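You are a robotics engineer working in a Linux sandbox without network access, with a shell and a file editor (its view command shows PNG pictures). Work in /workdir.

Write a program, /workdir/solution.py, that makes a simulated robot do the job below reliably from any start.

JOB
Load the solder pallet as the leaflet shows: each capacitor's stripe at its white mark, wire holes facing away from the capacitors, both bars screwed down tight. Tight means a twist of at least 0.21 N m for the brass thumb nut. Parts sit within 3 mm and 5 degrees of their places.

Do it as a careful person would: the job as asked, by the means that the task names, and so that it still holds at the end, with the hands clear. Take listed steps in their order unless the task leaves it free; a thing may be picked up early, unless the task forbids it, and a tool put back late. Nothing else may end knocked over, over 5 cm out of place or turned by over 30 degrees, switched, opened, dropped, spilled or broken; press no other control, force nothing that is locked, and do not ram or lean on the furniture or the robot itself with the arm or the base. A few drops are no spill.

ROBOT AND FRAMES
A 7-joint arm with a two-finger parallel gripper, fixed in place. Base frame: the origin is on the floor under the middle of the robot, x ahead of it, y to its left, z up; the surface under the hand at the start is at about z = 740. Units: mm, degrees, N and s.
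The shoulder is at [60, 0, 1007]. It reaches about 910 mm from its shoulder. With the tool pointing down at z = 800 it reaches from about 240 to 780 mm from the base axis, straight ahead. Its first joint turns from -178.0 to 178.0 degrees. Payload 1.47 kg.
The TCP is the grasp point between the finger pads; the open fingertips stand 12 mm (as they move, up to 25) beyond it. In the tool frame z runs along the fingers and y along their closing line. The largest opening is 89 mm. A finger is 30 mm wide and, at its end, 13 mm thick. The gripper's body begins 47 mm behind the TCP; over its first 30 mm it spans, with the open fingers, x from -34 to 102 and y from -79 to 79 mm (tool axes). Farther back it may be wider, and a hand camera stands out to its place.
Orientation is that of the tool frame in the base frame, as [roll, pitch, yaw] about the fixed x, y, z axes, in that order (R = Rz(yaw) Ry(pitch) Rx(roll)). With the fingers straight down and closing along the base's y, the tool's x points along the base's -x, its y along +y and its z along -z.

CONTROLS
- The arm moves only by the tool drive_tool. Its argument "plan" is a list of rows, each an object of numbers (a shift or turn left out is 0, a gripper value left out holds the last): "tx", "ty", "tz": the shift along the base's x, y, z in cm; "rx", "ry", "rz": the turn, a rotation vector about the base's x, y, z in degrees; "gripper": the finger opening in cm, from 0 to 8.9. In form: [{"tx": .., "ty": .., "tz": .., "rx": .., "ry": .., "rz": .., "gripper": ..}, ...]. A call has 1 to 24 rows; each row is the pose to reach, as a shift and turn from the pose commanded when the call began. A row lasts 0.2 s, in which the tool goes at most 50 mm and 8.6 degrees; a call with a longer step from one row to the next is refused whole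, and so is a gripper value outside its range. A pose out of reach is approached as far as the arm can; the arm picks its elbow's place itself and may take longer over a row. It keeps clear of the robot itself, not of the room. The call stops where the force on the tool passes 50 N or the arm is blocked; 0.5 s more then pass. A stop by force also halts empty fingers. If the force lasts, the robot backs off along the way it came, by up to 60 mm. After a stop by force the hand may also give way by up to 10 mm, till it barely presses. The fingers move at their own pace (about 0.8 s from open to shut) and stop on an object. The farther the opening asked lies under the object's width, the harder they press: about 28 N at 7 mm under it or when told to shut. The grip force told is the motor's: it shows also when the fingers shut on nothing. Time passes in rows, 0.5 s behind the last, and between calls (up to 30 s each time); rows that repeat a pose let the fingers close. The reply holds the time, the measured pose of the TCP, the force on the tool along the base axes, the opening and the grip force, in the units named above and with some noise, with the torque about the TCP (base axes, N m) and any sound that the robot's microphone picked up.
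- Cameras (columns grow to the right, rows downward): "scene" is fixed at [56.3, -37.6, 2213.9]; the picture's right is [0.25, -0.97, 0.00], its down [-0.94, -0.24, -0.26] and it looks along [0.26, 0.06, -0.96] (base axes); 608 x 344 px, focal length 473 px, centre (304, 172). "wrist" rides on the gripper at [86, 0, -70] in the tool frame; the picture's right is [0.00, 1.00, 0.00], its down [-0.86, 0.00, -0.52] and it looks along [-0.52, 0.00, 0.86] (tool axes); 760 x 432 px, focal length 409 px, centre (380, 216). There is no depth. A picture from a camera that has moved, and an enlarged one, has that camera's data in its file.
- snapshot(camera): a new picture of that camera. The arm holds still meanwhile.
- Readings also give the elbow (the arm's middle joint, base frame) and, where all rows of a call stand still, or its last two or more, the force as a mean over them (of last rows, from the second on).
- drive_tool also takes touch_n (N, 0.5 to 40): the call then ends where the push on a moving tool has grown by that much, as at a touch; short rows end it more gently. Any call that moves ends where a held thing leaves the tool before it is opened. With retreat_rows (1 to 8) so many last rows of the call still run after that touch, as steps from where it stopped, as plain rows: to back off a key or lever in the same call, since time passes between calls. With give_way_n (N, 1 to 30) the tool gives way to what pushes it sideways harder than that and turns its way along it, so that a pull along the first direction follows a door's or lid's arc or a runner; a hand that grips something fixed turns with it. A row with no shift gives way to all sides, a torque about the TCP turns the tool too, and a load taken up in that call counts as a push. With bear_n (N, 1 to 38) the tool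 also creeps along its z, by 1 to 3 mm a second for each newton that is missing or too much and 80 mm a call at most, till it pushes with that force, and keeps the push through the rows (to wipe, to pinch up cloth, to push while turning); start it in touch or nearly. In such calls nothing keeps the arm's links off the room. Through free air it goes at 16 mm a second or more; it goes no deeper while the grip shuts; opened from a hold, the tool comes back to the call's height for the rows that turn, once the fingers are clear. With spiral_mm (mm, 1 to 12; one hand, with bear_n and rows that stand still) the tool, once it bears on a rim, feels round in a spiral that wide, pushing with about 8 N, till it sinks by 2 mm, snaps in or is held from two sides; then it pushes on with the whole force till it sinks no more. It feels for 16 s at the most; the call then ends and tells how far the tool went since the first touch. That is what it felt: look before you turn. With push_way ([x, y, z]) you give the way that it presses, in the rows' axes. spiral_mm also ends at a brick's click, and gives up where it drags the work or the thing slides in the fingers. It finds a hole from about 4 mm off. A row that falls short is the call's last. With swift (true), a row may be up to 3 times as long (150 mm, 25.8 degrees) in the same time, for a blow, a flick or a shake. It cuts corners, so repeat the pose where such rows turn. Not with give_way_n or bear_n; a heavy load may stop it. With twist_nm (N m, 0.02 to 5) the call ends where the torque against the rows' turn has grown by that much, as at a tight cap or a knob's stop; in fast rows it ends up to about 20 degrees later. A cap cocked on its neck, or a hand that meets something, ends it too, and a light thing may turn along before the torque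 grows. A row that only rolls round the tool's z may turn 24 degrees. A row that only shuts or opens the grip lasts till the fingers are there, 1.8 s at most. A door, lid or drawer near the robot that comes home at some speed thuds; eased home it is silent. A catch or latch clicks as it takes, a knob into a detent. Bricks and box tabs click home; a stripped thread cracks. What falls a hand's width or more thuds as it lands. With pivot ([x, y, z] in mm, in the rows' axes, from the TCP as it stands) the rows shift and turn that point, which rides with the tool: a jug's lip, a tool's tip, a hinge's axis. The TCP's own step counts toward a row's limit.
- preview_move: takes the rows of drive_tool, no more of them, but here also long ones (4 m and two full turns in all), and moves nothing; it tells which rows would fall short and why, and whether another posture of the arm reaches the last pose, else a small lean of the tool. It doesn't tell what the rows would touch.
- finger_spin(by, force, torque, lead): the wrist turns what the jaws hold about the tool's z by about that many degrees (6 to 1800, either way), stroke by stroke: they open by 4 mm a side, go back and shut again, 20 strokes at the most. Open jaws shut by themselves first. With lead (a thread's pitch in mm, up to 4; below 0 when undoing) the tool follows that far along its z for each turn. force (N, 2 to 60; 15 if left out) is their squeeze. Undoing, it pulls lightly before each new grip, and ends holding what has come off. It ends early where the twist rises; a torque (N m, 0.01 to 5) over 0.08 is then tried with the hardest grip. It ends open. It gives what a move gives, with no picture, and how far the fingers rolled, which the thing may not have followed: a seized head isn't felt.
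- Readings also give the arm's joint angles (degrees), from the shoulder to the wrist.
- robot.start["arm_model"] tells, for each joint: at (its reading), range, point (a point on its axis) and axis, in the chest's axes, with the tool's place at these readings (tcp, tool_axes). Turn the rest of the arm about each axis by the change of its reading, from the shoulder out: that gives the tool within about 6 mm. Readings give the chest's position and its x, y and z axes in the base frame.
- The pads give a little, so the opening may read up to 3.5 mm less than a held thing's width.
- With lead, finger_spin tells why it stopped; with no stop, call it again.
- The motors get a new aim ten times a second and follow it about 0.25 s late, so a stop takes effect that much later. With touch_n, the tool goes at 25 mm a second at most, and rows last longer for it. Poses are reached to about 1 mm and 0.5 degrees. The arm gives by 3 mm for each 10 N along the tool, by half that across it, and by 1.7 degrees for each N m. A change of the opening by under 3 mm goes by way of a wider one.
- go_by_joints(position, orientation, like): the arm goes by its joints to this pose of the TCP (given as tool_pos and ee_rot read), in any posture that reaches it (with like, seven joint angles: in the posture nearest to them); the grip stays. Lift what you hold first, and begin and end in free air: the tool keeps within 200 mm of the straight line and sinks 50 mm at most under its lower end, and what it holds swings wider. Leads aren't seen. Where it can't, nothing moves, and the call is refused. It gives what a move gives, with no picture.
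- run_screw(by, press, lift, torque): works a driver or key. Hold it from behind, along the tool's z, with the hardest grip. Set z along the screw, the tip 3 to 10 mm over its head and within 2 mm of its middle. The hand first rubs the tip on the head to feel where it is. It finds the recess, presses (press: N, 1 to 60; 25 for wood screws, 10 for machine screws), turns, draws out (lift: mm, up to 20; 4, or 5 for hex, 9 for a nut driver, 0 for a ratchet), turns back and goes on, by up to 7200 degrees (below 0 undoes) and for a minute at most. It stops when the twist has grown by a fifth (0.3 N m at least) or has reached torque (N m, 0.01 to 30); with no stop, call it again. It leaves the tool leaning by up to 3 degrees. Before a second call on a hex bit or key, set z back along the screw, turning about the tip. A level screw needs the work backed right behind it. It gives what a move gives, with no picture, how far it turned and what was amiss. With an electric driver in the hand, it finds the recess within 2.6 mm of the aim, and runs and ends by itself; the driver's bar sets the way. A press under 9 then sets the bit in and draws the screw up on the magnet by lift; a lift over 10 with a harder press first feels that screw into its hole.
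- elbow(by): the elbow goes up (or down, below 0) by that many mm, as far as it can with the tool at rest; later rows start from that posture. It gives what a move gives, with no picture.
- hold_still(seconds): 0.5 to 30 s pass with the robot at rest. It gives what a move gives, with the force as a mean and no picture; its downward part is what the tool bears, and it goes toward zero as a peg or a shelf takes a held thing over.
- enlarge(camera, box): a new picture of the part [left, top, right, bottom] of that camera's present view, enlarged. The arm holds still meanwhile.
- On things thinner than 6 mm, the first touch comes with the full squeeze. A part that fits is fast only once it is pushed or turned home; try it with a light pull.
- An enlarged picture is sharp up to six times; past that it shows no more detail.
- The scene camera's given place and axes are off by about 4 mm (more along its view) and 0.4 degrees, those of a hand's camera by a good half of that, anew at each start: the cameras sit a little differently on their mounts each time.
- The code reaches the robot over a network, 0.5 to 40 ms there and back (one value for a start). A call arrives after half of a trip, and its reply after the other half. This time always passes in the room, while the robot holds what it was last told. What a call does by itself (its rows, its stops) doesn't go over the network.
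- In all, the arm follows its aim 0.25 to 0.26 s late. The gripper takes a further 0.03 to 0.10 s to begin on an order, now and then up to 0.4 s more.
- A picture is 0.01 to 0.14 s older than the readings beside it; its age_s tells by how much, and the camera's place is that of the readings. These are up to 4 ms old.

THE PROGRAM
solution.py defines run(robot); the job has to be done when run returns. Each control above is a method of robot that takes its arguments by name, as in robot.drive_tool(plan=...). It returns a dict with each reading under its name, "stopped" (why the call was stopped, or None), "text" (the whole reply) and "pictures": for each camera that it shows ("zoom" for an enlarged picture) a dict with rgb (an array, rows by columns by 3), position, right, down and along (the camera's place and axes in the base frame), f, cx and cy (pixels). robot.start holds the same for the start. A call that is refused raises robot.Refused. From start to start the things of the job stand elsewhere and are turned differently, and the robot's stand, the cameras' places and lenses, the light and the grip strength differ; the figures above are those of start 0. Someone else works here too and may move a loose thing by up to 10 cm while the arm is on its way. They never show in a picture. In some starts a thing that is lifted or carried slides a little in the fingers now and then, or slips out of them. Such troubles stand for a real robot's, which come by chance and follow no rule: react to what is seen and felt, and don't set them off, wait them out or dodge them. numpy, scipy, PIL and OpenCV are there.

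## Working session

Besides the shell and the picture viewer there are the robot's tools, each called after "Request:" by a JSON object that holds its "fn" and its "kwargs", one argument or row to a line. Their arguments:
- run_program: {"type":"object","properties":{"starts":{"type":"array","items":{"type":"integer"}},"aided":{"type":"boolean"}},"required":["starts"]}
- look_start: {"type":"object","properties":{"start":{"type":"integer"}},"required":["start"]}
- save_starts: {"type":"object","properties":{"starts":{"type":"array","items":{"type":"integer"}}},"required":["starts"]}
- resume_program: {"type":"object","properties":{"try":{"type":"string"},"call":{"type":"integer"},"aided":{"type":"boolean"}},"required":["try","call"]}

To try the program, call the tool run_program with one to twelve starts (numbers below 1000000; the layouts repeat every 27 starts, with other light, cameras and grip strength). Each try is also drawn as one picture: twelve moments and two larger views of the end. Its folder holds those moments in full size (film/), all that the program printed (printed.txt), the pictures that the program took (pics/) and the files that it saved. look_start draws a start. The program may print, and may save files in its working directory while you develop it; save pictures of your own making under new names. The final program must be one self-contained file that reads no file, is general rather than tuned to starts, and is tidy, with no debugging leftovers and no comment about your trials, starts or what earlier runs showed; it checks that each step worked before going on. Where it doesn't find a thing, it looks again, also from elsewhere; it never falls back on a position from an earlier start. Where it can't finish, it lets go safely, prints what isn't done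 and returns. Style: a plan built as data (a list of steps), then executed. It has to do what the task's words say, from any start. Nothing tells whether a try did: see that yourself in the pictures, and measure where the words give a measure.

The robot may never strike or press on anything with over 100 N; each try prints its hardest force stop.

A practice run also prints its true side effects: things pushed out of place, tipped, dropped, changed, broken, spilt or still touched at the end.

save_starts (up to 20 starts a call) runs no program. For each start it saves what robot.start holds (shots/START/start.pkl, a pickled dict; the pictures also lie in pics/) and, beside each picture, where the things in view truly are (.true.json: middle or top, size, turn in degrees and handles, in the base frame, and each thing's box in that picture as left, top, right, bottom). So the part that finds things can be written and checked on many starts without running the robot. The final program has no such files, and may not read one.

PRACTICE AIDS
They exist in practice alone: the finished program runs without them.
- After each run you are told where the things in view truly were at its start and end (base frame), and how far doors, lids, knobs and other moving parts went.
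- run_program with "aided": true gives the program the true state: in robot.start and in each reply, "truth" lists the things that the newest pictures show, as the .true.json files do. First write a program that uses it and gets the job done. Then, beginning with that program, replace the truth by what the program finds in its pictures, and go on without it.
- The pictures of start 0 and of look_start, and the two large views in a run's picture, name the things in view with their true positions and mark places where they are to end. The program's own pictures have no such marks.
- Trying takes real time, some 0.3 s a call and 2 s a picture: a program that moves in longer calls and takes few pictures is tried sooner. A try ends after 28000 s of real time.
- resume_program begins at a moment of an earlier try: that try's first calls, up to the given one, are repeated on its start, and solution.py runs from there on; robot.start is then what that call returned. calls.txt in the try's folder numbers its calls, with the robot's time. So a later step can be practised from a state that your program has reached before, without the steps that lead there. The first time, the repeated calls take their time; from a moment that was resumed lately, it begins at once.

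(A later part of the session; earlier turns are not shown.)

```bash
cd /workdir && cat src/00_head.py src/05_debug.py src/10_shapes.py src/15_models.py
```

```text
"""Loads the solder pallet: boards, relays, capacitors, terminal blocks, bars and thumb nuts.

Every thing is found by matching a model of its edges and colours with pictures of the wrist
camera. Poses are 4 x 4 matrices in the base frame; lengths are in mm and angles in degrees.
"""
from collections import namedtuple
from itertools import product

import cv2
import numpy as np
from scipy.ndimage import gaussian_filter1d
from scipy.optimize import least_squares
from scipy.spatial import ConvexHull
from scipy.spatial.transform import Rotation

TABLE_Z = 740.0
SHOULDER = np.array([60.0, 0.0, 1007.0])
UP = np.array([0.0, 0.0, 1.0])


class Trouble(Exception):
    """A step did not work out; the message tells what was seen or felt."""


# ---------------------------------------------------------------- poses

def shift(x=0.0, y=0.0, z=0.0):
    pose = np.eye(4)
    pose[:3, 3] = x, y, z
    return pose


def spin(vector):
    """The pose that turns by a rotation vector."""
    pose = np.eye(4)
    pose[:3, :3] = Rotation.from_rotvec(vector, degrees=True).as_matrix()
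    return pose


def turn(axis, angle):
    return spin(np.eye(3)["xyz".index(axis)] * angle)


def inverse(pose):
    return np.linalg.inv(pose)


def carry(pose, points):
    return np.asarray(points, float) @ pose[:3, :3].T + pose[:3, 3]


def turn_between(a, b):
    """The rotation vector, in base axes, that takes pose a to pose b."""
    return Rotation.from_matrix(b[:3, :3] @ a[:3, :3].T).as_rotvec(degrees=True)


def turned_about(pose, point, vector):
    return shift(*point) @ spin(vector) @ shift(*-np.asarray(point)) @ pose


def norm(vector):
    return float(np.linalg.norm(vector))


def unit(vectors):
    return vectors / (np.linalg.norm(vectors, axis=-1, keepdims=True) + 1e-12)


def dot(a, b):
    return (a * b).sum(-1, keepdims=True)


def angle_about(axis, a, b):
    """The angle from a to b round an axis."""
    return np.degrees(np.arctan2(dot(np.cross(a, b), axis), dot(a, b)))


def wrap(angle):
    return (angle + 180.0) % 360.0 - 180.0


def bearing(vector):
    return float(np.degrees(np.arctan2(vector[1], vector[0])))


def lean_of(pose):
    """The angle between the pose's z axis and the vertical."""
    return float(np.degrees(np.arccos(np.clip(pose[2, 2], -1, 1))))


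def fingertip(gap):
    """How far the fingertips stand beyond the TCP; they swing on 55 mm links."""
    return np.sqrt(55.0 ** 2 - ((gap - 18.0) / 2) ** 2) - 29.7



import time as _time, pickle as _pickle  # debug
_log = open("log.txt", "w") if __name__ != "__offline__" else None  # debug
def log(*words):  # debug
    text = " ".join(np.array2string(np.round(w, 2), suppress_small=True, max_line_width=200) if isinstance(w, np.ndarray) else f"{w:.2f}" if isinstance(w, float) else str(w) for w in words)  # debug
    print(text, file=_log, flush=True)  # debug
def brief(pose):  # debug
    return "(%.1f %.1f %.1f | %.1f lean %.1f)" % (*pose[:3, 3], bearing(pose[:3, 0]), min(lean_of(pose), 180 - lean_of(pose)) if abs(lean_of(pose) - 90) > 25 and pose[2, 2] < 0 else lean_of(pose))  # debug
_calls = [0]  # debug
def debug_call(arm, control, arguments, reply):  # debug
    _calls[0] += 1  # debug
    extra = {k: v for k, v in arguments.items() if k not in ("plan", "box", "camera")}  # debug
    text = reply.get("text", "")  # debug
    sound = [line for line in text.splitlines() if "sound" in line or "hear" in line]  # debug
    log("   #%d" % _calls[0], reply.get("clock"), control, len(arguments.get("plan", [])), extra or "", brief(arm.tool), "gap", arm.gap, "F", reply.get("force"), "q", np.round(reply.get("joint angles", [0])).astype(int), reply.get("stopped") or "", sound or "", text.replace("\n", "; ") if control in ("finger_spin", "go_by_joints", "preview_move") or "spiral_mm" in arguments else "")  # debug

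# ---------------------------------------------------------------- models of the things

def corners(x, y, length, width, z):
    return np.array([[x + i * length / 2, y + j * width / 2, z]
                     for i, j in ((-1, -1), (1, -1), (1, 1), (-1, 1))])


def circle(x, y, radius, z, count):
    angles = np.arange(count) * 2 * np.pi / count
    return np.stack([x + radius * np.cos(angles), y + radius * np.sin(angles), np.full(count, z)], 1)


def patch(x, y, length, width, z, columns, rows):
    u, v = np.meshgrid(np.linspace(-0.5, 0.5, columns) * length, np.linspace(-0.5, 0.5, rows) * width)
    return np.stack([x + u.ravel(), y + v.ravel(), np.full(u.size, z)], 1)


class Shape:
    """A thing's edges, coloured spots and convex solids, in its own frame (origin under its middle).

    Edge points lie step apart. Up to the height of its deck it is a floor that other things may lie on.
    """

    def __init__(self, step, deck=0.0):
        self.step, self.deck = step, deck
        self.points, self.tangents = np.zeros((0, 3)), np.zeros((0, 3))
        self.spots, self.colours = np.zeros((0, 3)), np.zeros(0, str)
        self.tubes, self.solids, self.vertices = [], [], np.zeros((0, 3))
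        self.planes = np.zeros((0, 14, 4))

    @property
    def middle(self):
        return (self.points.min(0) + self.points.max(0)) / 2

    def line(self, a, b):
        a, b = np.asarray(a, float), np.asarray(b, float)
        count = int(norm(b - a) / self.step + 0.37) + 1
        self.points = np.vstack([self.points, a + np.outer((np.arange(count) + 0.5) / count, b - a)])
        self.tangents = np.vstack([self.tangents, np.tile(unit(b - a), (count, 1))])

    def outline(self, points):
        for a, b in zip(points, np.roll(points, -1, 0)):
            self.line(a, b)

    def ring(self, x, y, radius, z):
        points = circle(x, y, radius, z, max(10, int(2 * np.pi * radius / self.step)))
        self.points = np.vstack([self.points, points])
        self.tangents = np.vstack([self.tangents, unit(np.cross(UP, points - [x, y, z]))])

    def paint(self, colour, points):
        self.spots = np.vstack([self.spots, points])
        self.colours = np.concatenate([self.colours, [colour] * len(points)])

    def solid(self, near, far):
        """A prism between two like outlines: it hides what is behind it and is in the hand's way."""
        vertices = np.vstack([near, far])
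        planes = np.unique(ConvexHull(vertices).equations.round(4), axis=0)
        self.planes = np.vstack([self.planes, [np.resize(planes, (14, 4))]])
        self.vertices = np.vstack([self.vertices, vertices])
        self.solids.append(vertices)

    def prism(self, near, far):
        self.solid(near, far)
        self.outline(near)
        self.outline(far)
        for a, b in zip(near, far):
            self.line(a, b)

    def box(self, x, y, length, width, low, high, edges=True):
        (self.prism if edges else self.solid)(corners(x, y, length, width, low), corners(x, y, length, width, high))

    def tube(self, x, y, radius, low, high):
        self.tubes.append((x, y, radius, low, high))
        self.solid(circle(x, y, radius, low, 12), circle(x, y, radius, high, 12))

    def fence(self, x, y, length, width, wall, low, high, bevel):
        """A low wall round a rectangular seat of the given inner size."""
        self.outline(corners(x, y, length + 2 * wall, width + 2 * wall, high))
        self.outline(corners(x, y, length + 2 * wall, width + 2 * wall, low))
        self.outline(corners(x, y, length, width, high - bevel))
        self.outline(corners(x, y, length, width, low))
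        for side in (-1, 1):
            self.box(x + side * (length + wall) / 2, y, wall, width + 2 * wall, low, high - bevel, False)
            self.box(x, y + side * (width + wall) / 2, length + 2 * wall, wall, low, high - bevel, False)

    def edges_from(self, eye):
        """Edge points and their tangents, with the contours of round bodies as the eye sees them."""
        points, tangents = [self.points], [self.tangents]
        for x, y, radius, low, high in self.tubes:
            towards = eye[:2] - [x, y]
            if norm(towards) > 1.5 * radius:
                count = int((high - low) / self.step + 0.37) + 1
                heights = low + (high - low) * (np.arange(count) + 0.5) / count
                for side in (-1, 1):
                    angle = np.radians(bearing(towards)) + side * np.arccos(radius / norm(towards))
                    points.append([x + radius * np.cos(angle), y + radius * np.sin(angle), 0] + np.outer(heights, UP))
                    tangents.append(np.tile(UP, (count, 1)))
        return np.vstack(points), np.vstack(tangents)

    def hides(self, points, eye, margin=-0.3):
        """Which lines of sight, from points to the eye (own frame), pass through a solid."""
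        normals = self.planes[..., :3].reshape(-1, 3).T
        offsets = self.planes[..., 3].ravel() - margin
        start = (points @ normals + offsets).reshape(len(points), len(self.planes), 14)
        rise = (eye @ normals + offsets).reshape(-1, 14) - start
        crossing = -start / np.where(abs(rise) < 1e-9, 1e-9, rise)
        entry = np.where(rise < 0, crossing, 0).max(2).clip(0)
        leaving = np.where(rise >= 0, crossing, 1).min(2).clip(None, 1)
        return (entry < leaving).any(1)



PLATE, BOARD, POST, BAR, STUD = 11.0, 1.6, 43.0, 12.0, 67.2
POCKETS = [(-68.9, 55.9), (68.9, 55.9), (-68.9, -55.9), (68.9, -55.9)]
RELAY_SEAT, CAPACITOR_SEAT, TERMINAL_SEAT = (-38, 0), (39, 18), (39, -25)
POST_ROWS, PIN_SPACING = (-106.8, 30.9), 112.8


def pallet_shape():
    """Seen from the robot, x runs to the right and y away; the yellow strip is at the near edge."""
    shape = Shape(5, 20)
    shape.box(0, 0, 298.8, 254.2, 0, PLATE, False)
    shape.outline(corners(0, 0, 298.8, 254.2, PLATE))
    for x, y in POCKETS:
        shape.fence(x, y, 120.8, 80.9, 5.1, PLATE, PLATE + 3.7, 0.9)
        shape.paint("grey", patch(x, y, 90, 56, PLATE, 3, 3))
    shape.outline(corners(-37.5, -117.9, 105.3, 16.3, PLATE))
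    shape.paint("yellow", patch(-37.5, -117.9, 96, 7, PLATE, 12, 2))
    shape.outline(corners(89.9, -117.9, 55.4, 14.7, PLATE))
    shape.step = 2.5
    for x in POST_ROWS:
        for y in (-PIN_SPACING, 0, PIN_SPACING):
            shape.tube(x, y, 5.8, PLATE, POST - 0.3)
            shape.tube(x, y, 2.85, POST, 58 if y else STUD - 1)
            shape.ring(x, y, 5.8, PLATE)
            shape.ring(x, y, 5.9, POST - 0.3)
        shape.ring(x, 0, 2, STUD)
    return shape


def tray_shape():
    shape = Shape(8, 30)
    shape.box(0, 0, 219, 307, 0, 12)
    for x in (108, 38, -30, -108):
        shape.box(x, 0, 3.5, 299, 12, 18)
        shape.paint("dark", patch(x, 0, 0, 280, 18, 1, 8))
    for side in (-1, 1):
        shape.box(0, side * 151.4, 219, 4.3, 12, 20)
        shape.box(0, side * 165, 86, 22, 16, 25, False)
    for x in (73, 4, -69):
        shape.paint("pale", patch(x, 0, 40, 260, 12, 2, 6))
    return shape


def leaflet_shape():
    """The sheet stands on its lower edge and leans back."""
    shape = Shape(8)
    back = turn("x", 60)
    face = carry(back, corners(0, 148.5, 420, 297, 0))
    shape.solid(face, face * [1, 1, 0] + [0, 6, -1])
    shape.line(face[0], face[1])
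    for foot, top in ((face[0], face[3]), (face[1], face[2])):
        shape.line(foot, (2 * foot + top) / 3)
    shape.outline(carry(back, corners(136, 45.5, 80, 69, 0)))
    shape.paint("dark", carry(back, np.vstack([patch(136, 45, 64, 56, 0, 5, 4), patch(5, 45, 50, 30, 0, 4, 3)])))
    for x in (-190, -76, 80, 190):
        shape.paint("pale", carry(back, patch(x, 42, 0, 52, 0, 1, 6)))
    return shape


def board_shape():
    shape = Shape(2.5, 10)
    shape.box(0, 0, 120, 80, 0, BOARD)
    shape.fence(*RELAY_SEAT, 32.7, 50.7, 3.3, BOARD, BOARD + 6.9, 1)
    shape.fence(*TERMINAL_SEAT, 26.6, 14.6, 3.3, BOARD, BOARD + 6, 1)
    shape.ring(*CAPACITOR_SEAT, 14.4, BOARD + 6.6)
    shape.ring(*CAPACITOR_SEAT, 11.35, BOARD + 5.6)
    shape.solid(circle(*CAPACITOR_SEAT, 14.4, BOARD, 12), circle(*CAPACITOR_SEAT, 14.4, BOARD + 5.6, 12))
    shape.box(3, 0, 17.7, 26.3, BOARD, 25.6)
    for side in (-1, 1):
        shape.line([3 + side * 5.6, -13, 25.6], [3 + side * 5.6, 13, 25.6])
        shape.paint("pale", patch(-38 + side * 18.3, 0, 0, 48, BOARD + 6.9, 1, 4))
    shape.outline(corners(39, -0.2, 10.3, 8, BOARD))
    shape.paint("green", np.vstack([patch(0, 35, 108, 0, BOARD, 9, 1), patch(5, -34, 20, 0, BOARD, 3, 1),
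                                    patch(-38, 0, 0, 40, BOARD, 1, 3), patch(56, 5, 0, 20, BOARD, 1, 3)]))
    shape.paint("yellow", patch(3, 0, 5, 20, 25.6, 2, 4))
    shape.paint("dark", circle(*CAPACITOR_SEAT, 13, BOARD + 6.6, 6))
    return shape


def relay_shape(colour):
    shape = Shape(2)
    shape.box(0, 0, 31.6, 49.6, 0, 29.6)
    shape.outline(corners(0, 0, 31.7, 49.7, 8.7))
    shape.paint(colour, np.vstack([patch(0, 0, 27, 44, 29.6, 2, 5), patch(0, 0, 10, 44, 29.6, 2, 2), patch(0, 0, 20, 36, 0, 3, 4),
                                   *[patch(0, 0, 31.6, 36, z, 2, 3) for z in (11, 23)],
                                   *[patch(0, 0, 20, 49.6, z, 2, 2) for z in (11, 23)]]))
    return shape


def capacitor_shape():
    """The stripe is on the side of -y."""
    shape = Shape(1.5)
    shape.tube(0, 0, 10.9, 0, 28.5)
    shape.ring(0, 0, 10.8, 0.3)
    shape.ring(0, 0, 10.9, 28.5)
    shape.ring(0, 0, 8.45, 30)
    shape.paint("pale", np.vstack([circle(0, 0, 6, 30, 6), circle(0, 0, 2.5, 30, 3)]))
    shape.paint("dark", circle(0, 0, 6, 0, 8))
    sleeve = np.vstack([circle(0, 0, 11, 8, 12), circle(0, 0, 11, 24, 12), circle(0, 0, 9.8, 29.6, 12)])
    shape.paint("maroon", sleeve[sleeve[:, 1] > -7])
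    return shape


def terminal_shape():
    """The wire holes are on the side of -y, under the sloping edge."""
    shape = Shape(1.5)
    profile = [(-6.9, 0), (6.9, 0), (6.9, 19.9), (-2, 19.9), (-6.9, 15)]
    shape.prism(*(np.column_stack([np.full(5, x), profile]) for x in (-12.9, 12.9)))
    for x in (-9, -3, 3, 9):
        shape.ring(x, 2.65, 2.1, 20.2)
        shape.paint("pale", [[x, 2.65, 20.4]])
        shape.paint("dark", [[x, -7, 8]])
    shape.paint("lime", np.vstack([patch(0, -1.5, 18, 0, 20, 4, 1), patch(0, -4.5, 18, 0, 17.5, 4, 1)]))
    shape.paint("green", np.vstack([patch(0, 0, 18, 7, 0, 4, 2), patch(0, -7, 18, 0, 13, 4, 1),
                                    *[patch(0, 7, 18, 0, z, 4, 1) for z in (8, 15)],
                                    *[patch(0, 0, 26, 6, z, 2, 2) for z in (6, 13)]]))
    return shape


def bar_shape():
    shape = Shape(3)
    shape.box(0, 0, 23.7, 246, 0, 11.7)
    for y in (-PIN_SPACING, 0, PIN_SPACING):
        shape.ring(0, y, 3.7, 11.8)
        shape.ring(0, y, 3.7, -0.1)
    for z in (0, 11.8):
        shape.paint("red", patch(0, 0, 15, 230, z, 2, 12))
    shape.paint("red", patch(0, 0, 24, 230, 6, 2, 8))
    return shape


def nut_shape():
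    shape = Shape(1.5)
    shape.tube(0, 0, 13.7, 6.5, 18.3)
    shape.tube(0, 0, 7.7, 0, 6.5)
    for radius, z in ((13.7, 18.3), (3.3, 18.3), (13.7, 6.5), (7.7, 0), (3.3, 0)):
        shape.ring(0, 0, radius, z)
    shape.paint("yellow", np.vstack([circle(0, 0, 10.5, 18.3, 8), circle(0, 0, 6.5, 18.3, 6),
                                    circle(0, 0, 13.8, 12.5, 8), circle(0, 0, 11, 6.5, 8)]))
    return shape


PALLET, TRAY, LEAFLET = pallet_shape(), tray_shape(), leaflet_shape()

# count: how many there are. colour, blob: the patch (and its radius) that gives one away from afar.
# period: the turn after which it looks the same, 0 if round. rests: how it can lie, upright first.
# grips: (the closing line's bearing in its own frame, or None for its z; the width there); middle: of the grip.
Kind = namedtuple("Kind", "name shape count colour blob period rests grips middle")
UPRIGHT, OVERTURNED = np.eye(4), turn("x", 180)


def relay_kind(colour, count):
    return Kind(f"{colour} relay", relay_shape(colour), count, colour, 16, 180,
                [UPRIGHT, turn("y", 90), turn("x", 90), OVERTURNED], [(0, 32), (90, 50), (None, 30)], (0, 0, 14))


BOARDS = Kind("board", board_shape(), 4, "green", 36, 360, [UPRIGHT], [(90, 26.2), (0, 18)], (3, 0, 13))
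BLUE_RELAYS, BLACK_RELAYS, SPARE_RELAYS = relay_kind("blue", 2), relay_kind("black", 2), relay_kind("orange", 1)
CAPACITORS = Kind("capacitor", capacitor_shape(), 4, "maroon", 10, 0, [UPRIGHT, turn("x", 90), OVERTURNED],
                  [*((angle, 22) for angle in range(0, 180, 15)), (None, 30)], (0, 0, 15))
TERMINALS = Kind("terminal block", terminal_shape(), 4, "lime", 8, 360,
                 [UPRIGHT, turn("x", -90), turn("x", 90), turn("y", 90), turn("y", -90), OVERTURNED],
                 [(0, 26), (90, 14), (None, 20)], (0, 0, 10))
BARS = Kind("bar", bar_shape(), 2, "red", 11, 180, [UPRIGHT, turn("y", 90)], [(0, 24), (None, 12)], (0, 0, 4.5))
NUTS = Kind("thumb nut", nut_shape(), 2, "yellow", 12, 0, [UPRIGHT, OVERTURNED, turn("x", 90)],
            [*((angle, 27.4) for angle in range(0, 180, 15)), (None, 18.3)], (0, 0, 9))
KINDS = [BOARDS, BARS, SPARE_RELAYS, BLUE_RELAYS, NUTS, TERMINALS, BLACK_RELAYS, CAPACITORS]
```

```bash
cd /workdir && cat src/17_colour.py src/20_vision.py
```

```text
# ---------------------------------------------------------------- pictures and matching

# Hue, saturation and brightness of each colour, as (none, full, full, none); the pallet's brightness is 1.
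ANY = (-999, -998, 998, 999)
COLOURS = {
    "grey": (ANY, (-2, -1, 0.25, 0.35), (0.5, 0.7, 1.4, 1.7)),
    "pale": (ANY, (-2, -1, 0.17, 0.25), (0.9, 1.25, 98, 99)),
    "dark": (ANY, ANY, (-2, -1, 0.7, 1.0)),
    "black": (ANY, (-2, -1, 0.22, 0.35), (-2, -1, 0.75, 1.15)),
    "red": ((-25, -12, 12, 20), (0.3, 0.5, 2, 3), (0.3, 0.5, 98, 99)),
    "maroon": ((-45, -25, 22, 36), (0.07, 0.17, 0.6, 0.75), (-2, -1, 1.2, 1.7)),
    "orange": ((10, 17, 31, 37), (0.35, 0.5, 2, 3), (0.5, 0.9, 98, 99)),
    "yellow": ((26, 34, 62, 75), (0.3, 0.5, 2, 3), ANY),
    "lime": ((85, 100, 130, 144), (0.12, 0.3, 2, 3), ANY),
    "green": ((85, 100, 160, 180), (0.1, 0.28, 2, 3), ANY),
    "blue": ((206, 214, 240, 260), (0.17, 0.36, 2, 3), ANY),
}


def likeness(rgb, colour, grey):
    """How much each pixel looks like a colour, 0 to 1; grey is the pallet's colour in this light."""
    balanced = (rgb * np.array([1.04, 1.0, 0.88]) / grey).astype(np.float32)
    hsv = cv2.cvtColor(balanced.reshape(1, -1, 3), cv2.COLOR_RGB2HSV).reshape(rgb.shape)
    hsv[..., 0] = (hsv[..., 0] + 60) % 360 - 60
    return np.prod([np.interp(hsv[..., i], bounds, (0, 1, 1, 0)) for i, bounds in enumerate(COLOURS[colour])],
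                   axis=0, dtype=np.float32)


def finger_shape(gap):
    shape = Shape(50, -99)
    for side in (-1, 1):
        shape.box(0, side * (gap / 2 + 7.5), 33, 14.5, -45, fingertip(gap) + 0.5, False)
        shape.box(0, side * (gap / 2 + 16), 36, 30, -45, fingertip(gap) - 33, False)
    return shape


class Picture:
    """A picture with its camera's pose, and the hand as it stood when it was taken."""

    def __init__(self, data, tool, gap):
        self.rgb = cv2.GaussianBlur(np.asarray(data["rgb"], np.float32), (0, 0), 0.6)
        self.f, self.centre = data["f"], np.array([data["cx"], data["cy"]]) - 0.5
        self.told = shift(*data["position"])
        self.told[:3, :3] = Rotation.from_matrix(np.stack([data["right"], data["down"], data["along"]], 1)).as_matrix()
        self.reading, self.fingers = tool, finger_shape(gap)
        self.camera, self.tool = self.told, tool
        self.grey = np.full(3, 110.0)

    @property
    def eye(self):
        return self.camera[:3, 3]

    def project(self, points):
        local = carry(inverse(self.camera), points)
        return self.centre + self.f * local[..., :2] / np.maximum(local[..., 2:], 1.0)

    def on_level(self, pixels, z):
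        """The points at height z that these pixels show."""
        flat = (np.asarray(pixels, float) - self.centre) / self.f
        rays = np.concatenate([flat, np.ones_like(flat[..., :1])], -1) @ self.camera[:3, :3].T
        return self.eye + rays * (z - self.eye[2]) / rays[..., 2:]

    def scale(self, points):
        """Pixels for each mm at these points."""
        return self.f / np.maximum((np.asarray(points) - self.eye) @ self.camera[:3, 2], 1.0)

    def shows(self, points, others=()):
        """Which points lie in the picture, hidden by neither the fingers nor the other things."""
        if others is None:
            return np.ones(len(points), bool)
        pixels = self.project(points)
        seen = ((pixels > 3) & (pixels < np.array(self.rgb.shape[1::-1]) - 4)).all(1)
        for shape, pose in [(self.fingers, self.tool), *others]:
            back = inverse(pose)
            seen[seen] = ~shape.hides(carry(back, points[seen]), carry(back, self.eye), 0.3)
        return seen

    def clear_of(self, others):
        """A mask of the picture without the fingers and the other things."""
        mask = np.ones(self.rgb.shape[:2], np.float32)
        for shape, pose in [(self.fingers, self.tool), *others]:
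            for solid in (solid for solid in shape.solids if solid[:, 2].max() > shape.deck):
                pixels = self.project(carry(pose, solid)).clip(-2e4, 2e4)
                cv2.fillConvexPoly(mask, cv2.convexHull(np.rint(pixels).astype(np.int32)), 0)
        return cv2.erode(mask, np.ones((3, 3)))

    def colours_at(self, pixels):
        pixels = np.asarray(pixels, np.float32)
        flat = pixels.reshape(len(pixels), -1, 2)
        values = cv2.remap(self.rgb, flat, None, cv2.INTER_LINEAR, borderMode=cv2.BORDER_REPLICATE)
        return values.reshape(*pixels.shape[:-1], 3)

    def edges_of(self, shape, pose, others=()):
        """The visible edge points of a thing (base frame) and their normals in the picture."""
        eye = carry(inverse(pose), self.eye)
        points, tangents = shape.edges_from(eye)
        keep = ~shape.hides(points, eye)
        points, tangents = carry(pose, points[keep]), tangents[keep] @ pose[:3, :3].T
        along = self.project(points + tangents) - self.project(points)
        keep = self.shows(points, others) & (np.linalg.norm(along, axis=1) > 0.3 * self.scale(points))
        return points[keep], unit(along[keep])[:, ::-1] * [-1, 1]

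    def spots_of(self, shape, pose, others=()):
        keep = ~shape.hides(shape.spots, carry(inverse(pose), self.eye))
        points, colours = carry(pose, shape.spots[keep]), shape.colours[keep]
        keep = self.shows(points, others)
        return points[keep], colours[keep]


def steps_across(picture, points, normals, reach):
    """For each edge point the four plainest colour steps along its normal: offsets (mm), strengths."""
    scale = picture.scale(points)
    stride = max(0.7, reach * float(np.median(scale)) / 18)
    half = int(reach * np.median(scale) / stride) + 4
    offsets = np.arange(-half, half + 1) * stride
    sideways = np.linspace(-1, 1, 5)[:, None] * np.clip(0.4 * scale, 1.0, 3.0)[:, None, None] * (normals[:, None, ::-1] * [-1, 1])
    pixels = (picture.project(points)[:, None, None] + offsets[:, None, None] * normals[:, None, None] + sideways[:, None])
    profile = picture.colours_at(pixels).mean(2)
    step = np.linalg.norm(profile[:, 2:] - profile[:, :-2], axis=2) / (2 * min(stride, 1.5))
    step /= profile[:, 1:-1].mean(2) + 0.5 * picture.grey.mean()
    before, peak, after = step[:, :-2], step[:, 1:-1], step[:, 2:]
    place = offsets[2:-2] + stride * (0.5 * (after - before) / (2 * peak - before - after + 1e-9)).clip(-1, 1)
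    strength = np.where((peak >= before) & (peak > after), peak ** 2 / (peak ** 2 + 0.035 ** 2), 0)
    best = np.argsort(-strength, 1)[:, :4]
    return np.take_along_axis(place, best, 1) / scale[:, None], np.take_along_axis(strength, best, 1)


def sight_normals(picture, points, normals):
    """The directions in the room in which a shift of a point moves it along its normal in the picture."""
    flat = (picture.project(points) - picture.centre) / picture.f
    return np.column_stack([normals, -(normals * flat).sum(1)]) @ picture.camera[:3, :3].T


def solve_steps(jacobian, offsets, strengths, start, spread, widths):
    """The change of the unknowns that lays the edges on the colour steps, narrowing in on them."""
    change = np.zeros(len(spread))
    prior = np.diag(1 / np.maximum(spread, 1e-4) ** 2)
    for width in widths:
        misses = offsets - (jacobian @ change)[:, None]
        weights = strengths * np.exp(-0.5 * (misses / width) ** 2)
        weights /= weights.sum(1, keepdims=True) + 0.25
        weighted = jacobian.T / (8 * width ** 2)
        change += np.linalg.solve((weighted * weights.sum(1)) @ jacobian + prior,
                                  weighted @ (weights * misses).sum(1) - prior @ (start + change))
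    return change


FLAT = (5, 5, 0, 0, 0, 10)
FREE = (5, 5, 5, 10, 10, 10)


def refine(shape, pose, pictures, spread=FLAT, axes=np.eye(3), reach=2.0, others=()):
    """Fits a pose to the edges; spread tells how far it may shift along and turn about the axes."""
    spread, total = np.array(spread, float), np.zeros(6)
    for reach in (reach, reach / 2, reach / 3):
        pivot = carry(pose, shape.middle)
        rows, finest = [], 0.12
        for picture in pictures:
            points, normals = picture.edges_of(shape, pose, others)
            if len(points) >= 8:
                sight = sight_normals(picture, points, normals)
                jacobian = np.hstack([sight @ axes, np.radians(np.cross(points - pivot, sight) @ axes)])
                rows.append((jacobian, *steps_across(picture, points, normals, reach)))
                finest = max(finest, 0.8 / picture.scale(pivot))
        if not rows:
            break
        widths = np.geomspace(max(reach / 2, finest), max(reach / 5, finest), 8)
        change = solve_steps(*map(np.vstack, zip(*rows)), total, spread, widths)
        pose = shift(*axes @ change[:3]) @ turned_about(pose, pivot, axes @ change[3:])
        total += change
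    return pose


def edge_agreement(shape, pose, pictures, others=()):
    """How well the pictures bear out a pose by its edges, 0 to 1."""
    edges = []
    for picture in pictures:
        points, normals = picture.edges_of(shape, pose, others)
        if len(points):
            width = np.maximum(0.4, 1.1 / picture.scale(points))[:, None]
            offsets, strengths = steps_across(picture, points, normals, 1.5 * float(width.mean()))
            edges.extend((strengths * np.exp(-0.5 * (offsets / width) ** 2)).max(1))
    return float(np.mean(edges)) if len(edges) > 15 else 0.0


def colour_agreement(shape, pose, pictures, others=()):
    spots = []
    for picture in pictures:
        points, colours = picture.spots_of(shape, pose, others)
        for colour in set(colours):
            spots.extend(likeness(picture.colours_at(picture.project(points[colours == colour])), colour, picture.grey))
    return float(np.mean(spots)) if len(spots) > 3 else 0.0


def score_of(shape, pose, pictures, others=()):
    return edge_agreement(shape, pose, pictures, others) * colour_agreement(shape, pose, pictures, others)


def search(shape, poses, picture, radius, grain, others=(), keep=1):
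    """Slides each pose up to radius over the picture, in steps of about grain; gives the best few."""
    middle = carry(poses[0], shape.middle)
    zoom = min(1.0, 1 / (grain * picture.scale(middle)))
    span = int(radius * picture.scale(middle) * zoom) + 1
    outline = picture.project(np.vstack([carry(pose, np.vstack([shape.points, shape.spots])) for pose in poses]))
    size = np.array(picture.rgb.shape[1::-1])
    corner = np.floor(np.maximum(outline.min(0), -size) * zoom).astype(int) - span - 4
    extent = np.ceil(np.minimum(outline.max(0), 2 * size) * zoom).astype(int) + span + 5 - corner
    if extent.min() < 2 * span + 2:
        return []
    warp = np.array([[zoom, 0, -corner[0]], [0, zoom, -corner[1]]], float)
    smooth = cv2.GaussianBlur(picture.rgb, (0, 0), 0.4 / zoom) if zoom < 0.8 else picture.rgb
    rgb = cv2.warpAffine(smooth, warp, tuple(map(int, extent)), borderMode=cv2.BORDER_REPLICATE)
    inside = cv2.warpAffine(picture.clear_of(others), warp, tuple(map(int, extent)))
    dx, dy = (cv2.Sobel(rgb, -1, *order) / 8 for order in ((1, 0), (0, 1)))
    light = (rgb.mean(2) + 0.5 * picture.grey.mean()) ** 2
    xx, xy, yy = ((a * b).sum(2) / light for a, b in ((dx, dx), (dx, dy), (dy, dy)))
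    maps = {}
    for way in range(12):
        c, s = np.cos(way * np.pi / 12), np.sin(way * np.pi / 12)
        share = (c * c * xx + 2 * c * s * xy + s * s * yy) / (xx + yy + 1e-9)
        strength = (share ** 4 * (xx + yy) / (xx + yy + 0.05 ** 2)).astype(np.float32)
        maps[way] = (strength - 0.6 * cv2.GaussianBlur(strength, (0, 0), 3)) * inside
    for colour in set(shape.colours):
        maps[colour] = likeness(rgb, colour, picture.grey) * inside

    def summed(points, keys):
        total, count = np.zeros((2 * span + 1,) * 2, np.float32), 1e-9
        for (u, v), key in zip(np.rint(picture.project(points) * zoom).astype(int) - corner - span, keys):
            if 0 <= u < extent[0] - 2 * span and 0 <= v < extent[1] - 2 * span:
                total += maps[key][v:v + 2 * span + 1, u:u + 2 * span + 1]
                count += 1
        return total / count

    found = []
    for pose in poses:
        points, normals = picture.edges_of(shape, pose, None)
        if len(points) < 12:
            continue
        few = slice(None, None, len(points) // 300 + 1)
        ways = np.rint(np.arctan2(normals[:, 1], normals[:, 0]) * 12 / np.pi).astype(int) % 12
        scores = summed(points[few], ways[few]) + 0.5 * summed(*picture.spots_of(shape, pose, None))
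        v, u = np.unravel_index(scores.argmax(), scores.shape)
        middle = carry(pose, shape.middle)
        moved = picture.on_level(picture.project(middle) + np.array([u - span, v - span]) / zoom, middle[2])
        found.append((float(scores[v, u]), shift(*moved - middle) @ pose))
    return sorted(found, key=lambda item: -item[0])[:keep]


def calibrate(shape, pose, pictures):
    """How the camera really sits on its mount, the pose of a thing that all pictures show, and each one's miss."""
    def poses(values):
        return shift(*values[:3]) @ spin(values[3:6]), shift(*values[6:8]) @ pose @ turn("z", values[8])

    def misses(values):
        mount, thing = poses(values)
        for picture, camera in zip(pictures, cameras):
            picture.camera = camera @ mount
        return [((picture.project(carry(thing, points)) - pixels) / scale).ravel() / np.sqrt(len(points))
                for picture, (points, pixels, scale) in zip(pictures, seen)]

    def residuals(values):
        return np.concatenate([values[:6] / [3, 3, 3, 0.25, 0.25, 0.25], *(miss / doubt for miss, doubt in zip(misses(values), doubts))])

    values, cameras = np.zeros(9), [picture.camera for picture in pictures]
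    for radius in (14, 0):
        seen, doubts = [], np.ones(len(pictures))
        for picture in pictures:
            fitted = poses(values)[1]
            if radius:
                fitted = search(shape, [shift(z=z) @ fitted for z in (-3, 0, 3)], picture, radius, 1.2)[0][1]
            for reach in (2.5, 1.5):
                fitted = refine(shape, fitted, [picture], (3, 3, 3, 0.5, 0.5, 0.7), reach=reach)
            points = picture.edges_of(shape, fitted)[0][::5]
            seen.append((carry(inverse(fitted), points), picture.project(points), picture.scale(points)[:, None]))
        for _ in range(4):
            values = least_squares(residuals, values).x
            doubts = np.hypot(0.2, 0.6 * np.array([norm(miss) for miss in misses(values)]))
    return *poses(values), [norm(miss) for miss in misses(values)]


def turned_to_stripe(pose, pictures):
    """An upright capacitor's pose, turned about its axis so that its stripe is where the pictures show it."""
    around, edges = np.zeros(720), np.zeros(720)
    for picture, (radius, z) in product(pictures, ((9.2, 30), (9.8, 29.9), (10.5, 29.3), (11, 26), (11, 22), (11, 8))):
        ring = circle(0, 0, radius, z, 720)
        eye = carry(inverse(pose), picture.eye)
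        seen = picture.shows(carry(pose, ring)) & ((unit(ring * [1, 1, 0]) @ unit(eye) > 0.2) | (z > 29.5))
        light = np.log(picture.colours_at(picture.project(carry(pose, ring)))[:, 1:].mean(1) + 0.2 * picture.grey.mean())
        slope = gaussian_filter1d(light, 3, order=1, mode="wrap") * seen
        edges += np.roll(slope, 46) - np.roll(slope, -46)
        if z > 29.5:
            around += gaussian_filter1d(light, 30, mode="wrap")
    near = around.argmax() + np.arange(-30, 31)
    return pose @ turn("z", near[edges[near % 720].argmax()] / 2 + 90)
```

```bash
cd /workdir && cat src/25_scene.py src/30_arm.py
```

```text
# ---------------------------------------------------------------- what lies where

SURE, LIKELY = 0.45, 0.27  # of a score
FIRM = 0.52  # of the edges' agreement
MAP_CORNER, MAP_SIZE = np.array([50, -850]), (1100, 1700)


class Thing:
    def __init__(self, kind, pose, score):
        self.kind, self.pose, self.score = kind, pose, score
        self.seated = self.studied = self.laid = False  # laid: set down on its side on purpose
        self.failures, self.missed = 0, []  # the tool poses at which the fingers met something

    @property
    def middle(self):
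        return carry(self.pose, self.kind.shape.middle)


def paint_heights(heights, shape, pose):
    """Raises a map of heights (1 mm cells) to the upper side of a thing."""
    for solid, planes in zip(shape.solids, shape.planes):
        cells = carry(pose, solid)[:, :2] - MAP_CORNER
        low, high = (np.clip(corner, 0, MAP_SIZE).astype(int) for corner in (cells.min(0), cells.max(0) + 2))
        x, y = np.mgrid[low[0]:high[0], low[1]:high[1]] + MAP_CORNER[:, None, None]
        top, bottom = np.full(x.shape, 2000.0), np.zeros(x.shape)
        for a, b, c, d in planes @ inverse(pose):
            level = (0.4 - d - a * x - b * y) / (c if abs(c) > 1e-6 else 1e-6)
            top, bottom = (np.minimum(top, level), bottom) if c >= -1e-6 else (top, np.maximum(bottom, level))
        region = heights[low[0]:high[0], low[1]:high[1]]
        np.maximum(region, np.where(top >= bottom, top - 0.4, 0), out=region, casting="unsafe")


def heights_at(heights, points):
    cells = np.rint(np.asarray(points)[..., :2] - MAP_CORNER).astype(int).clip(0, np.array(MAP_SIZE) - 1)
    return heights[cells[..., 0], cells[..., 1]]


def resting(shape, rest, yaw, point):
    """The pose in which a thing lies in this way with its middle over a point of the floor."""
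    pose = turn("z", yaw) @ rest
    return shift(*(point - [*carry(pose, shape.middle)[:2], carry(pose, shape.vertices)[:, 2].min()])) @ pose


def stands_on(pallet, pose):
    """Whether a thing at this pose is over the pallet."""
    return (abs(carry(inverse(pallet), pose[:3, 3])[:2]) < PALLET.vertices.max(0)[:2]).all()


def best_of(found):
    return max(found, key=lambda item: item[0], default=(0.0, None))


class Scene:
    """The fixtures and the parts as they were last seen."""

    def __init__(self):
        self.fixtures = {}
        self.things = []
        self.footing = []  # points that are known to lie over the table
        self.mirages = []  # kinds and places of what turned out to be nothing
        self.ground = np.full(MAP_SIZE, TABLE_Z, np.float32)

    def of_kind(self, kind):
        return [thing for thing in self.things if thing.kind is kind]

    def bodies(self, near=None, without=None):
        things = [thing for thing in self.things if thing is not without and (near is None or norm(thing.middle - near) < 190)]
        return [*self.fixtures.items(), *((thing.kind.shape, thing.pose) for thing in things)]

    def heights(self, without=None):
        heights = self.ground.copy()
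        for shape, pose in self.bodies(without=without)[len(self.fixtures):]:
            paint_heights(heights, shape, pose)
        return heights

    def add_fixture(self, shape, pose):
        self.fixtures[shape] = pose
        self.footing.extend(carry(pose, shape.points[::10])[:, :2])
        self.ground[:] = TABLE_Z
        for body in self.fixtures.items():
            paint_heights(self.ground, *body)

    def find_fixture(self, shape, pictures, yaws):
        """The best fit of a large thing anywhere in the pictures: (score, pose)."""
        others, found, fits = [body for body in self.fixtures.items() if body[0] is not shape], [], []
        for picture in pictures:
            for column in (0.25, 0.5, 0.75):
                middle = picture.on_level(np.array(picture.rgb.shape[1::-1]) * [column, 0.45], TABLE_Z)
                poses = [shift(*middle) @ turn("z", yaw) for yaw in yaws]
                found += [(*item, picture) for item in search(shape, poses, picture, 150, 3.5, others)]
        for _, pose, picture in sorted(found, key=lambda item: -item[0])[:8]:
            for radius, grain in ((50, 3), (12, 1.5)):
                poses = [pose @ turn("z", step * grain / 2) for step in range(-3, 4)]
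                pose = best_of([(-9, pose), *search(shape, poses, picture, radius, grain, others)])[1]
            pose = refine(shape, pose, pictures, reach=4, others=others)
            taken = np.vstack([SHOULDER, *(carry(other, body.spots) for body, other in others)]) * [1, 1, 0]
            if not shape.hides(carry(inverse(pose), taken), np.array([0, 0, 1e5])).any():
                fits.append((score_of(shape, pose, pictures, others), pose))
        return best_of(fits)

    def floors_near(self, point, radius):
        """The heights of the larger level surfaces round a point."""
        levels = np.rint(heights_at(self.ground, point + patch(0, 0, 2 * radius, 2 * radius, 0, 9, 9)))
        floors = [float(level) for level in np.unique(levels) if (levels == level).mean() > 0.15 and level < TABLE_Z + 14]
        return [floor for floor in floors if not any(0 < other - floor < 3 for other in floors)] or [TABLE_Z]

    def fit(self, kind, rests, picture, pixel, radius, pictures, without=None):
        """The best fit of a part that shows near a pixel and lies in one of these ways: (score, pose)."""
        shape, fits = kind.shape, []
        point = picture.on_level(pixel, TABLE_Z + 20)
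        others = self.bodies(point, without)
        step = 280 / np.linalg.norm(shape.vertices - shape.middle, axis=1).max()
        for floor in self.floors_near(point, 18):
            spot = picture.on_level(pixel, floor + 1.4 * shape.middle[2]) * [1, 1, 0] + floor * UP
            for rest in rests:
                period = kind.period if abs(rest[2, 2]) > 0.5 else 360
                poses = [resting(shape, rest, yaw, spot) for yaw in np.arange(0, period or 1, step)]
                for _, pose in search(shape, poses, picture, radius, 1.3, others, keep=3):
                    pose = refine(shape, pose, pictures, reach=2.5, others=others)
                    afloat = abs(np.median(heights_at(self.ground, carry(pose, shape.points))) - floor) > 3
                    in_view = max(np.mean(picture.shows(carry(pose, shape.spots), others)) for picture in pictures)
                    fits.append((score_of(shape, pose, pictures, others) * (0.8 if afloat else 1) * min(1, in_view / 0.6), pose))
        return best_of(fits)

    def identify(self, kind, picture, pixel, radius, pictures, without=None):
        """Fits a part upright, and failing that lying or leaning."""
        best = self.fit(kind, kind.rests[:1], picture, pixel, radius, pictures, without)
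        if best[0] < SURE:
            score, pose = self.fit(kind, kind.rests[1:], picture, pixel, radius, pictures, without)
            best = best_of([best, (0.85 * score, pose)])
        return best

    def blobs(self, kind, pictures):
        """Patches of a kind's colour that belong to nothing known, the plainest first: (picture, pixel)."""
        found = []
        for picture in pictures:
            size = np.array(picture.rgb.shape[1::-1])
            sigma = 0.6 * kind.blob * picture.scale(picture.on_level(size / 2, TABLE_Z + 20))
            like = likeness(picture.rgb, kind.colour, picture.grey) * picture.clear_of(self.bodies())
            cell = int(sigma / 4) + 1
            like = cv2.blur(like, (cell, cell))[::cell, ::cell]
            heat = cv2.GaussianBlur(like, (0, 0), sigma / cell) - 0.8 * cv2.GaussianBlur(like, (0, 0), 2.5 * sigma / cell)
            for row, column in np.argwhere((heat >= cv2.dilate(heat, np.ones((11, 11)))) & (heat > 0.06)):
                pixel = np.array([column, row]) * cell
                point = picture.on_level(pixel, TABLE_Z + 20)
                if point[0] > 130 and norm(point - SHOULDER) < 1000:
                    whole = picture.shows(point + circle(0, 0, kind.blob + 18, 0, 8)).mean()
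                    found.append((heat[row, column] * whole ** 2, picture, pixel))
        return [item[1:] for item in sorted(found, key=lambda item: -item[0])]

    def add(self, thing):
        """Notes a part, unless a better known one fills that room already."""
        rivals = [other for other in self.things if norm(other.middle - thing.middle) < (40 if other.kind is thing.kind is BOARDS else 11)]
        if not any(other.seated or other.score >= thing.score for other in rivals):
            self.things = [other for other in self.things if other not in rivals] + [thing]
            if thing.score >= SURE:
                self.footing.extend(carry(thing.pose, thing.kind.shape.points[::10])[:, :2])

    def detect(self, kind, pictures, tries=8):
        """Adds the parts of a kind that the pictures show, till all are accounted for."""
        reach = 130 if kind is BARS else kind.blob + 4
        for picture, pixel in self.blobs(kind, pictures):
            if tries == 0 or sum(thing.seated or thing.score >= SURE for thing in self.of_kind(kind)) >= kind.count:
                break
            point = picture.on_level(pixel, TABLE_Z + 20)
            mistaken = sum(other is kind and norm(place - point) < 20 for other, place in self.mirages) > 1
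            known = kind is BOARDS and any(thing.score >= SURE and norm(thing.middle - point) < 65 for thing in self.of_kind(kind))
            if picture.clear_of(self.bodies())[pixel[1], pixel[0]] and not mistaken and not known:
                showing = [other for other in pictures if other is picture or other.shows(point[None])[0]]
                score, pose = self.identify(kind, picture, pixel, reach, showing)
                log("  blob", kind.name, point[:2].round(), score, brief(pose) if pose is not None else "")  # debug
                if score >= LIKELY:
                    self.add(Thing(kind, pose, score))
                tries -= score < SURE
        for thing in sorted(self.of_kind(kind), key=lambda thing: -thing.score - thing.seated)[kind.count:]:
            self.things.remove(thing)

    def update(self, pictures):
        """Forgets the loose parts that are no longer where they were, and looks for all that are missing."""
        for thing in [thing for thing in self.things if not thing.seated]:
            shape, others = thing.kind.shape, self.bodies(thing.middle, thing)
            showing = [picture for picture in pictures if picture.shows(carry(thing.pose, shape.spots), others).mean() > 0.8]
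            if showing:
                pose = refine(shape, thing.pose, showing, others=others)
                if score_of(shape, pose, showing, others) < max(0.7 * LIKELY, 0.5 * thing.score):
                    log("  gone", thing.kind.name, brief(thing.pose))  # debug
                    self.things.remove(thing)
        for kind in KINDS:
            if len(self.of_kind(kind)) < kind.count:
                self.detect(kind, pictures)

    def follow_pallet(self, pictures):
        """Finds the pallet anew if it has been shifted, and takes along what is on it."""
        old, loads = self.fixtures[PALLET], self.bodies()[len(self.fixtures):]
        showing = [picture for picture in pictures if len(picture.edges_of(PALLET, old, loads)[0]) > 200]
        if not showing:
            return
        poses = [old @ turn("z", angle) for angle in np.arange(-15, 15.1, 1.5)]
        starts = [old]
        if edge_agreement(PALLET, refine(PALLET, old, showing, others=loads), showing, loads) < FIRM:
            starts += [pose for picture in showing for radius in (15, 110) for _, pose in search(PALLET, poses, picture, radius, 2, keep=2)]
        fits = []
        for pose in starts:
            moved = [(shape, pose @ inverse(old) @ place) for shape, place in loads if stands_on(old, place)]
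            pose = refine(PALLET, refine(PALLET, pose, showing, reach=4, others=moved), showing, others=moved)
            fits.append((edge_agreement(PALLET, pose, showing, moved), pose))
        edges, pose = best_of(fits)
        log("  pallet", edges, (pose - old)[:2, 3], turn_between(old, pose)[2])  # debug
        if edges >= FIRM and abs(carry(pose, PALLET.vertices) - carry(old, PALLET.vertices)).max() > 1.5:
            for thing in self.things:
                if stands_on(old, thing.pose):
                    thing.pose = pose @ inverse(old) @ thing.pose
            self.add_fixture(PALLET, pose)

    def confirm(self, thing, pictures):
        """Fits a part closely round its known pose, either way round if its sides differ little: (score, pose)."""
        shape, others, fits = thing.kind.shape, self.bodies(thing.middle, thing), []
        for flip in (0, 180) if thing.kind is TERMINALS else (0,):
            pose = turned_about(thing.pose, thing.middle, flip * UP)
            turns = [turned_about(pose, thing.middle, angle * UP) for angle in ((0, -4, 4, -9, 9) if thing.kind.period else (0,))]
            for start in (pose, *(found for _, found in search(shape, turns, pictures[0], 7, 0.7, others))):
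                fitted = refine(shape, refine(shape, start, pictures, others=others), pictures, reach=1.0, others=others)
                fits.append((score_of(shape, fitted, pictures, others), fitted))
        return best_of(fits)

    def fit_leaning(self, kind, picture, pixel, radius, pictures, without=None):
        """The best fit of a part that lies in any way at all on what is under it: (score, pose)."""
        shape, heights, fits = kind.shape, self.heights(without), []
        point = picture.on_level(pixel, TABLE_Z + 25)
        others = self.bodies(point, without)

        def laid(pose):
            for _ in range(3):
                points = carry(pose, shape.points)
                level = carry(pose, shape.middle)[2] + (heights_at(heights, points) - points[:, 2]).clip(None, 15).max()
                pose = shift(*picture.on_level(picture.project(carry(pose, shape.middle)), level) - carry(pose, shape.middle)) @ pose
            return pose

        starts = [shift(*point) @ turn("z", yaw) @ turn("x", lean) @ turn("z", roll) @ shift(*-shape.middle)
                  for lean in (range(10, 180, 20) if kind.shape.points.max() < 50 else (4, 10, 20))
                  for yaw in np.linspace(0, 360, int(4 + 16 * np.sin(np.radians(lean))), endpoint=False)
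                  for roll in np.arange(0, kind.period or 1, 22.5)]
        for _, pose in search(shape, [laid(pose) for pose in starts], picture, radius, 1.5, others, keep=14):
            pose = laid(pose)
            for reach in (5, 2.5, 1.2):
                pose = refine(shape, pose, pictures, FREE, reach=reach, others=others)
            fits.append((score_of(shape, pose, pictures, others), pose))
        return best_of(fits)


# ---------------------------------------------------------------- the arm

def tool_pose(position, heading, swing=(0, 0, 0)):
    """The tool pointing down with its camera's side towards heading, then swung by a rotation vector."""
    return shift(*position) @ spin(swing) @ turn("z", heading) @ turn("x", 180)


def heading_and_swing(pose):
    swing = unit(np.cross(-UP, pose[:3, 2])) * (180 - lean_of(pose))
    return bearing((spin(-swing) @ pose)[:3, 0]), swing


def outward(point):
    return unit((point - SHOULDER) * [1, 1, 0])


def radius_of(point):
    return norm((point - SHOULDER)[:2])


def at_radius(point, radius):
    """The point moved towards or away from the shoulder's axis."""
    return point + (radius - radius_of(point)) * outward(point)


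def posture(tools):
    """The joint angles that reach these tool poses with the elbow up, and the wrist's place from the shoulder."""
    along, upper, lower = tools[..., :3, 2], 297.7, 351.2
    forearm = flange = tools[..., :3, 3] - 247 * along - SHOULDER
    for _ in range(4):
        aside = unit(forearm - along * dot(forearm, along))
        wrist = flange - 76 * aside
        out, span = unit(wrist * [1, 1, 0]), np.sqrt(dot(wrist, wrist))
        rise = np.arcsin(wrist[..., 2:] / span)
        at_shoulder, at_wrist = (np.arccos(((span ** 2 + a * a - b * b) / (2 * span * a)).clip(-1, 1))
                                 for a, b in ((upper, lower), (lower, upper)))
        pitch = rise - at_wrist - np.radians(12.75)
        forearm = out * np.cos(pitch) + UP * np.sin(pitch)
    hinge, second = unit(np.cross(forearm, along)), 79.85 - np.degrees(rise + at_shoulder)
    joints = [angle_about(UP, np.array([1, 0, 0]), out), second, 0 * second, 90 - np.degrees(pitch) - second,
              angle_about(forearm, np.cross(UP, out), hinge), angle_about(hinge, forearm, along),
              angle_about(along, aside, tools[..., :3, 0])]
    return np.concatenate(joints, -1), wrist


def strain(tools, leeway=0):
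    """What each tool pose costs the arm; infinite if the wrist is too far out, on the robot or nearly straight."""
    joints, wrist = posture(tools)
    span, bend, roll = np.linalg.norm(wrist, axis=-1), joints[..., 5], abs(joints[..., 6])
    flange = tools[..., :3, 3] - 247 * tools[..., :3, 2] - SHOULDER
    possible = ((span < 638 + leeway / 2) & (np.linalg.norm(flange[..., :2], axis=-1) > 195 - leeway)
                & (joints[..., 3] < 178 + leeway / 5) & (abs(joints[..., 4]) < 110 + leeway) & (bend > 15 - leeway / 3))
    cost = np.interp(span, (620, 640), (0, 2)) + np.interp(bend, (15, 26), (3, 0)) + np.interp(roll, (150, 180), (0, 2))
    return np.where(possible, cost, np.inf)


def in_reach(tools, leeway=0):
    return np.isfinite(strain(tools, leeway))


def easiest_heading(pose):
    """The heading at which the last joint would stand in the middle of its range."""
    out = bearing(pose[:3, 3] - SHOULDER)
    return out + wrap(heading_and_swing(pose)[0] + posture(pose)[0][6] - out)


def rows_for(poses, start, gap=None):
    rows, turned = [], np.zeros(3)
    for pose in poses:
        short = turn_between(start, pose)
        turned = min(short, short - 360 * unit(short), key=lambda vector: norm(vector - turned))
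        values = [*(pose[:3, 3] - start[:3, 3]) / 10, *turned]
        rows.append(dict(zip(("tx", "ty", "tz", "rx", "ry", "rz"), map(float, values))))
        if gap is not None:
            rows[-1]["gripper"] = float(np.clip(gap, 0, 89)) / 10
    return rows


class Arm:
    """The robot's controls, with the newest readings."""

    def __init__(self, robot):
        self.robot = robot
        self.note(robot.start)

    def note(self, reply):
        self.joints, self.gap = reply["joint angles"], reply["finger_gap"]
        self.tool = shift(*reply["tool_pos"])
        self.tool[:3, :3] = Rotation.from_euler("xyz", reply["ee_rot"], degrees=True).as_matrix()

    def call(self, control, **arguments):
        try:
            reply = getattr(self.robot, control)(**arguments)
        except self.robot.Refused as refusal:
            raise Trouble(f"{control} was refused: {refusal}") from refusal
        if "tool_pos" in reply and "joint angles" in reply:
            self.note(reply)
        debug_call(self, control, arguments, reply)  # debug
        return reply

    def drive(self, poses, gap=None, **how):
        """Drives through the poses; gives the reason if it was stopped on the way."""
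        start = self.tool
        while poses:
            chunk, poses = poses[:24], poses[24:]
            stopped = self.call("drive_tool", plan=rows_for(chunk, start, gap), **how)["stopped"]
            if stopped:
                return stopped
            start = chunk[-1]
        return None

    def route(self, goals, step=45.0, turn_step=7.5, dwell=0):
        """Poses on straight lines through the goals, turning the way that the last joint allows."""
        poses, start = [], self.tool
        heading, swing = heading_and_swing(start)
        free = easiest_heading(start) - self.joints[6]
        heading = free + wrap(heading - free)
        for goal in goals:
            new_heading, new_swing = heading_and_swing(goal)
            new_heading = heading + wrap(new_heading - heading)
            easiest = easiest_heading(goal)
            if abs(new_heading - easiest) > 182:
                new_heading = easiest + wrap(new_heading - easiest)
            way = goal[:3, 3] - start[:3, 3]
            count = int(max(norm(way) / step, np.hypot(new_heading - heading, norm(new_swing - swing)) / turn_step)) + 1
            poses += [tool_pose(start[:3, 3] + t * way, heading + t * (new_heading - heading), swing + t * (new_swing - swing))
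                      for t in (np.arange(1, count + 1 + dwell) / count).clip(0, 1)]
            start, heading, swing = goal, new_heading, new_swing
        return poses

    def move(self, *goals, gap=None, rest=3, step=45.0):
        poses = self.route(goals, step, dwell=1)
        stopped = self.drive(poses + poses[-1:] * (rest - 1), gap)
        if stopped or norm(self.tool[:3, 3] - goals[-1][:3, 3]) > 12 or norm(turn_between(self.tool, goals[-1])) > 6:
            raise Trouble(f"the arm did not get there: {stopped or 'it fell short'}")

    def is_contorted(self):
        return abs(self.joints[2]) > 70 or abs(self.joints[4]) > 130 or self.joints[5] < 3

    def unwind(self):
        """Draws the hand up and back as far as it goes, then brings the joints into their plain posture."""
        point = at_radius(self.tool[:3, 3], 420) * [1, 1, 0] + (TABLE_Z + 280) * UP
        for goal in (shift(z=np.clip(point[2] - self.tool[2, 3], 0, 110)) @ self.tool, shift(*point - self.tool[:3, 3]) @ self.tool):
            way = goal[:3, 3] - self.tool[:3, 3]
            self.drive([shift(*part * way) @ self.tool for part in np.linspace(0, 1, int(norm(way) / 40) + 2)[1:]])
        home = tool_pose(point, bearing(outward(point)))
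        self.call("go_by_joints", position=point.tolist(), like=posture(home)[0].tolist(),
                  orientation=Rotation.from_matrix(home[:3, :3]).as_euler("xyz", degrees=True).tolist())

    def settle(self, goal, within=0.35):
        """Corrects the position that the last move left; small turns would only stir the joints."""
        for _ in range(5):
            miss = goal[:3, 3] - self.tool[:3, 3]
            if norm(miss * [1, 1, 0.4]) < within:
                break
            self.drive([shift(*miss) @ self.tool] * 3)

    def feel(self, way, force, step=1.5):
        """Shifts the tool slowly; tells whether a touch ended the move."""
        count = int(norm(way) / step) + 1
        return self.drive([shift(*np.asarray(way) * (row + 1) / count) @ self.tool for row in range(count)], touch_n=force) is not None

    def set_gap(self, gap):
        self.drive([self.tool] * 2, gap)

    def reaches(self, *goals):
        poses = self.route(goals, 200, 40)
        return len(poses) > 24 or "would fall short" not in self.call("preview_move", plan=rows_for(poses, self.tool))
```

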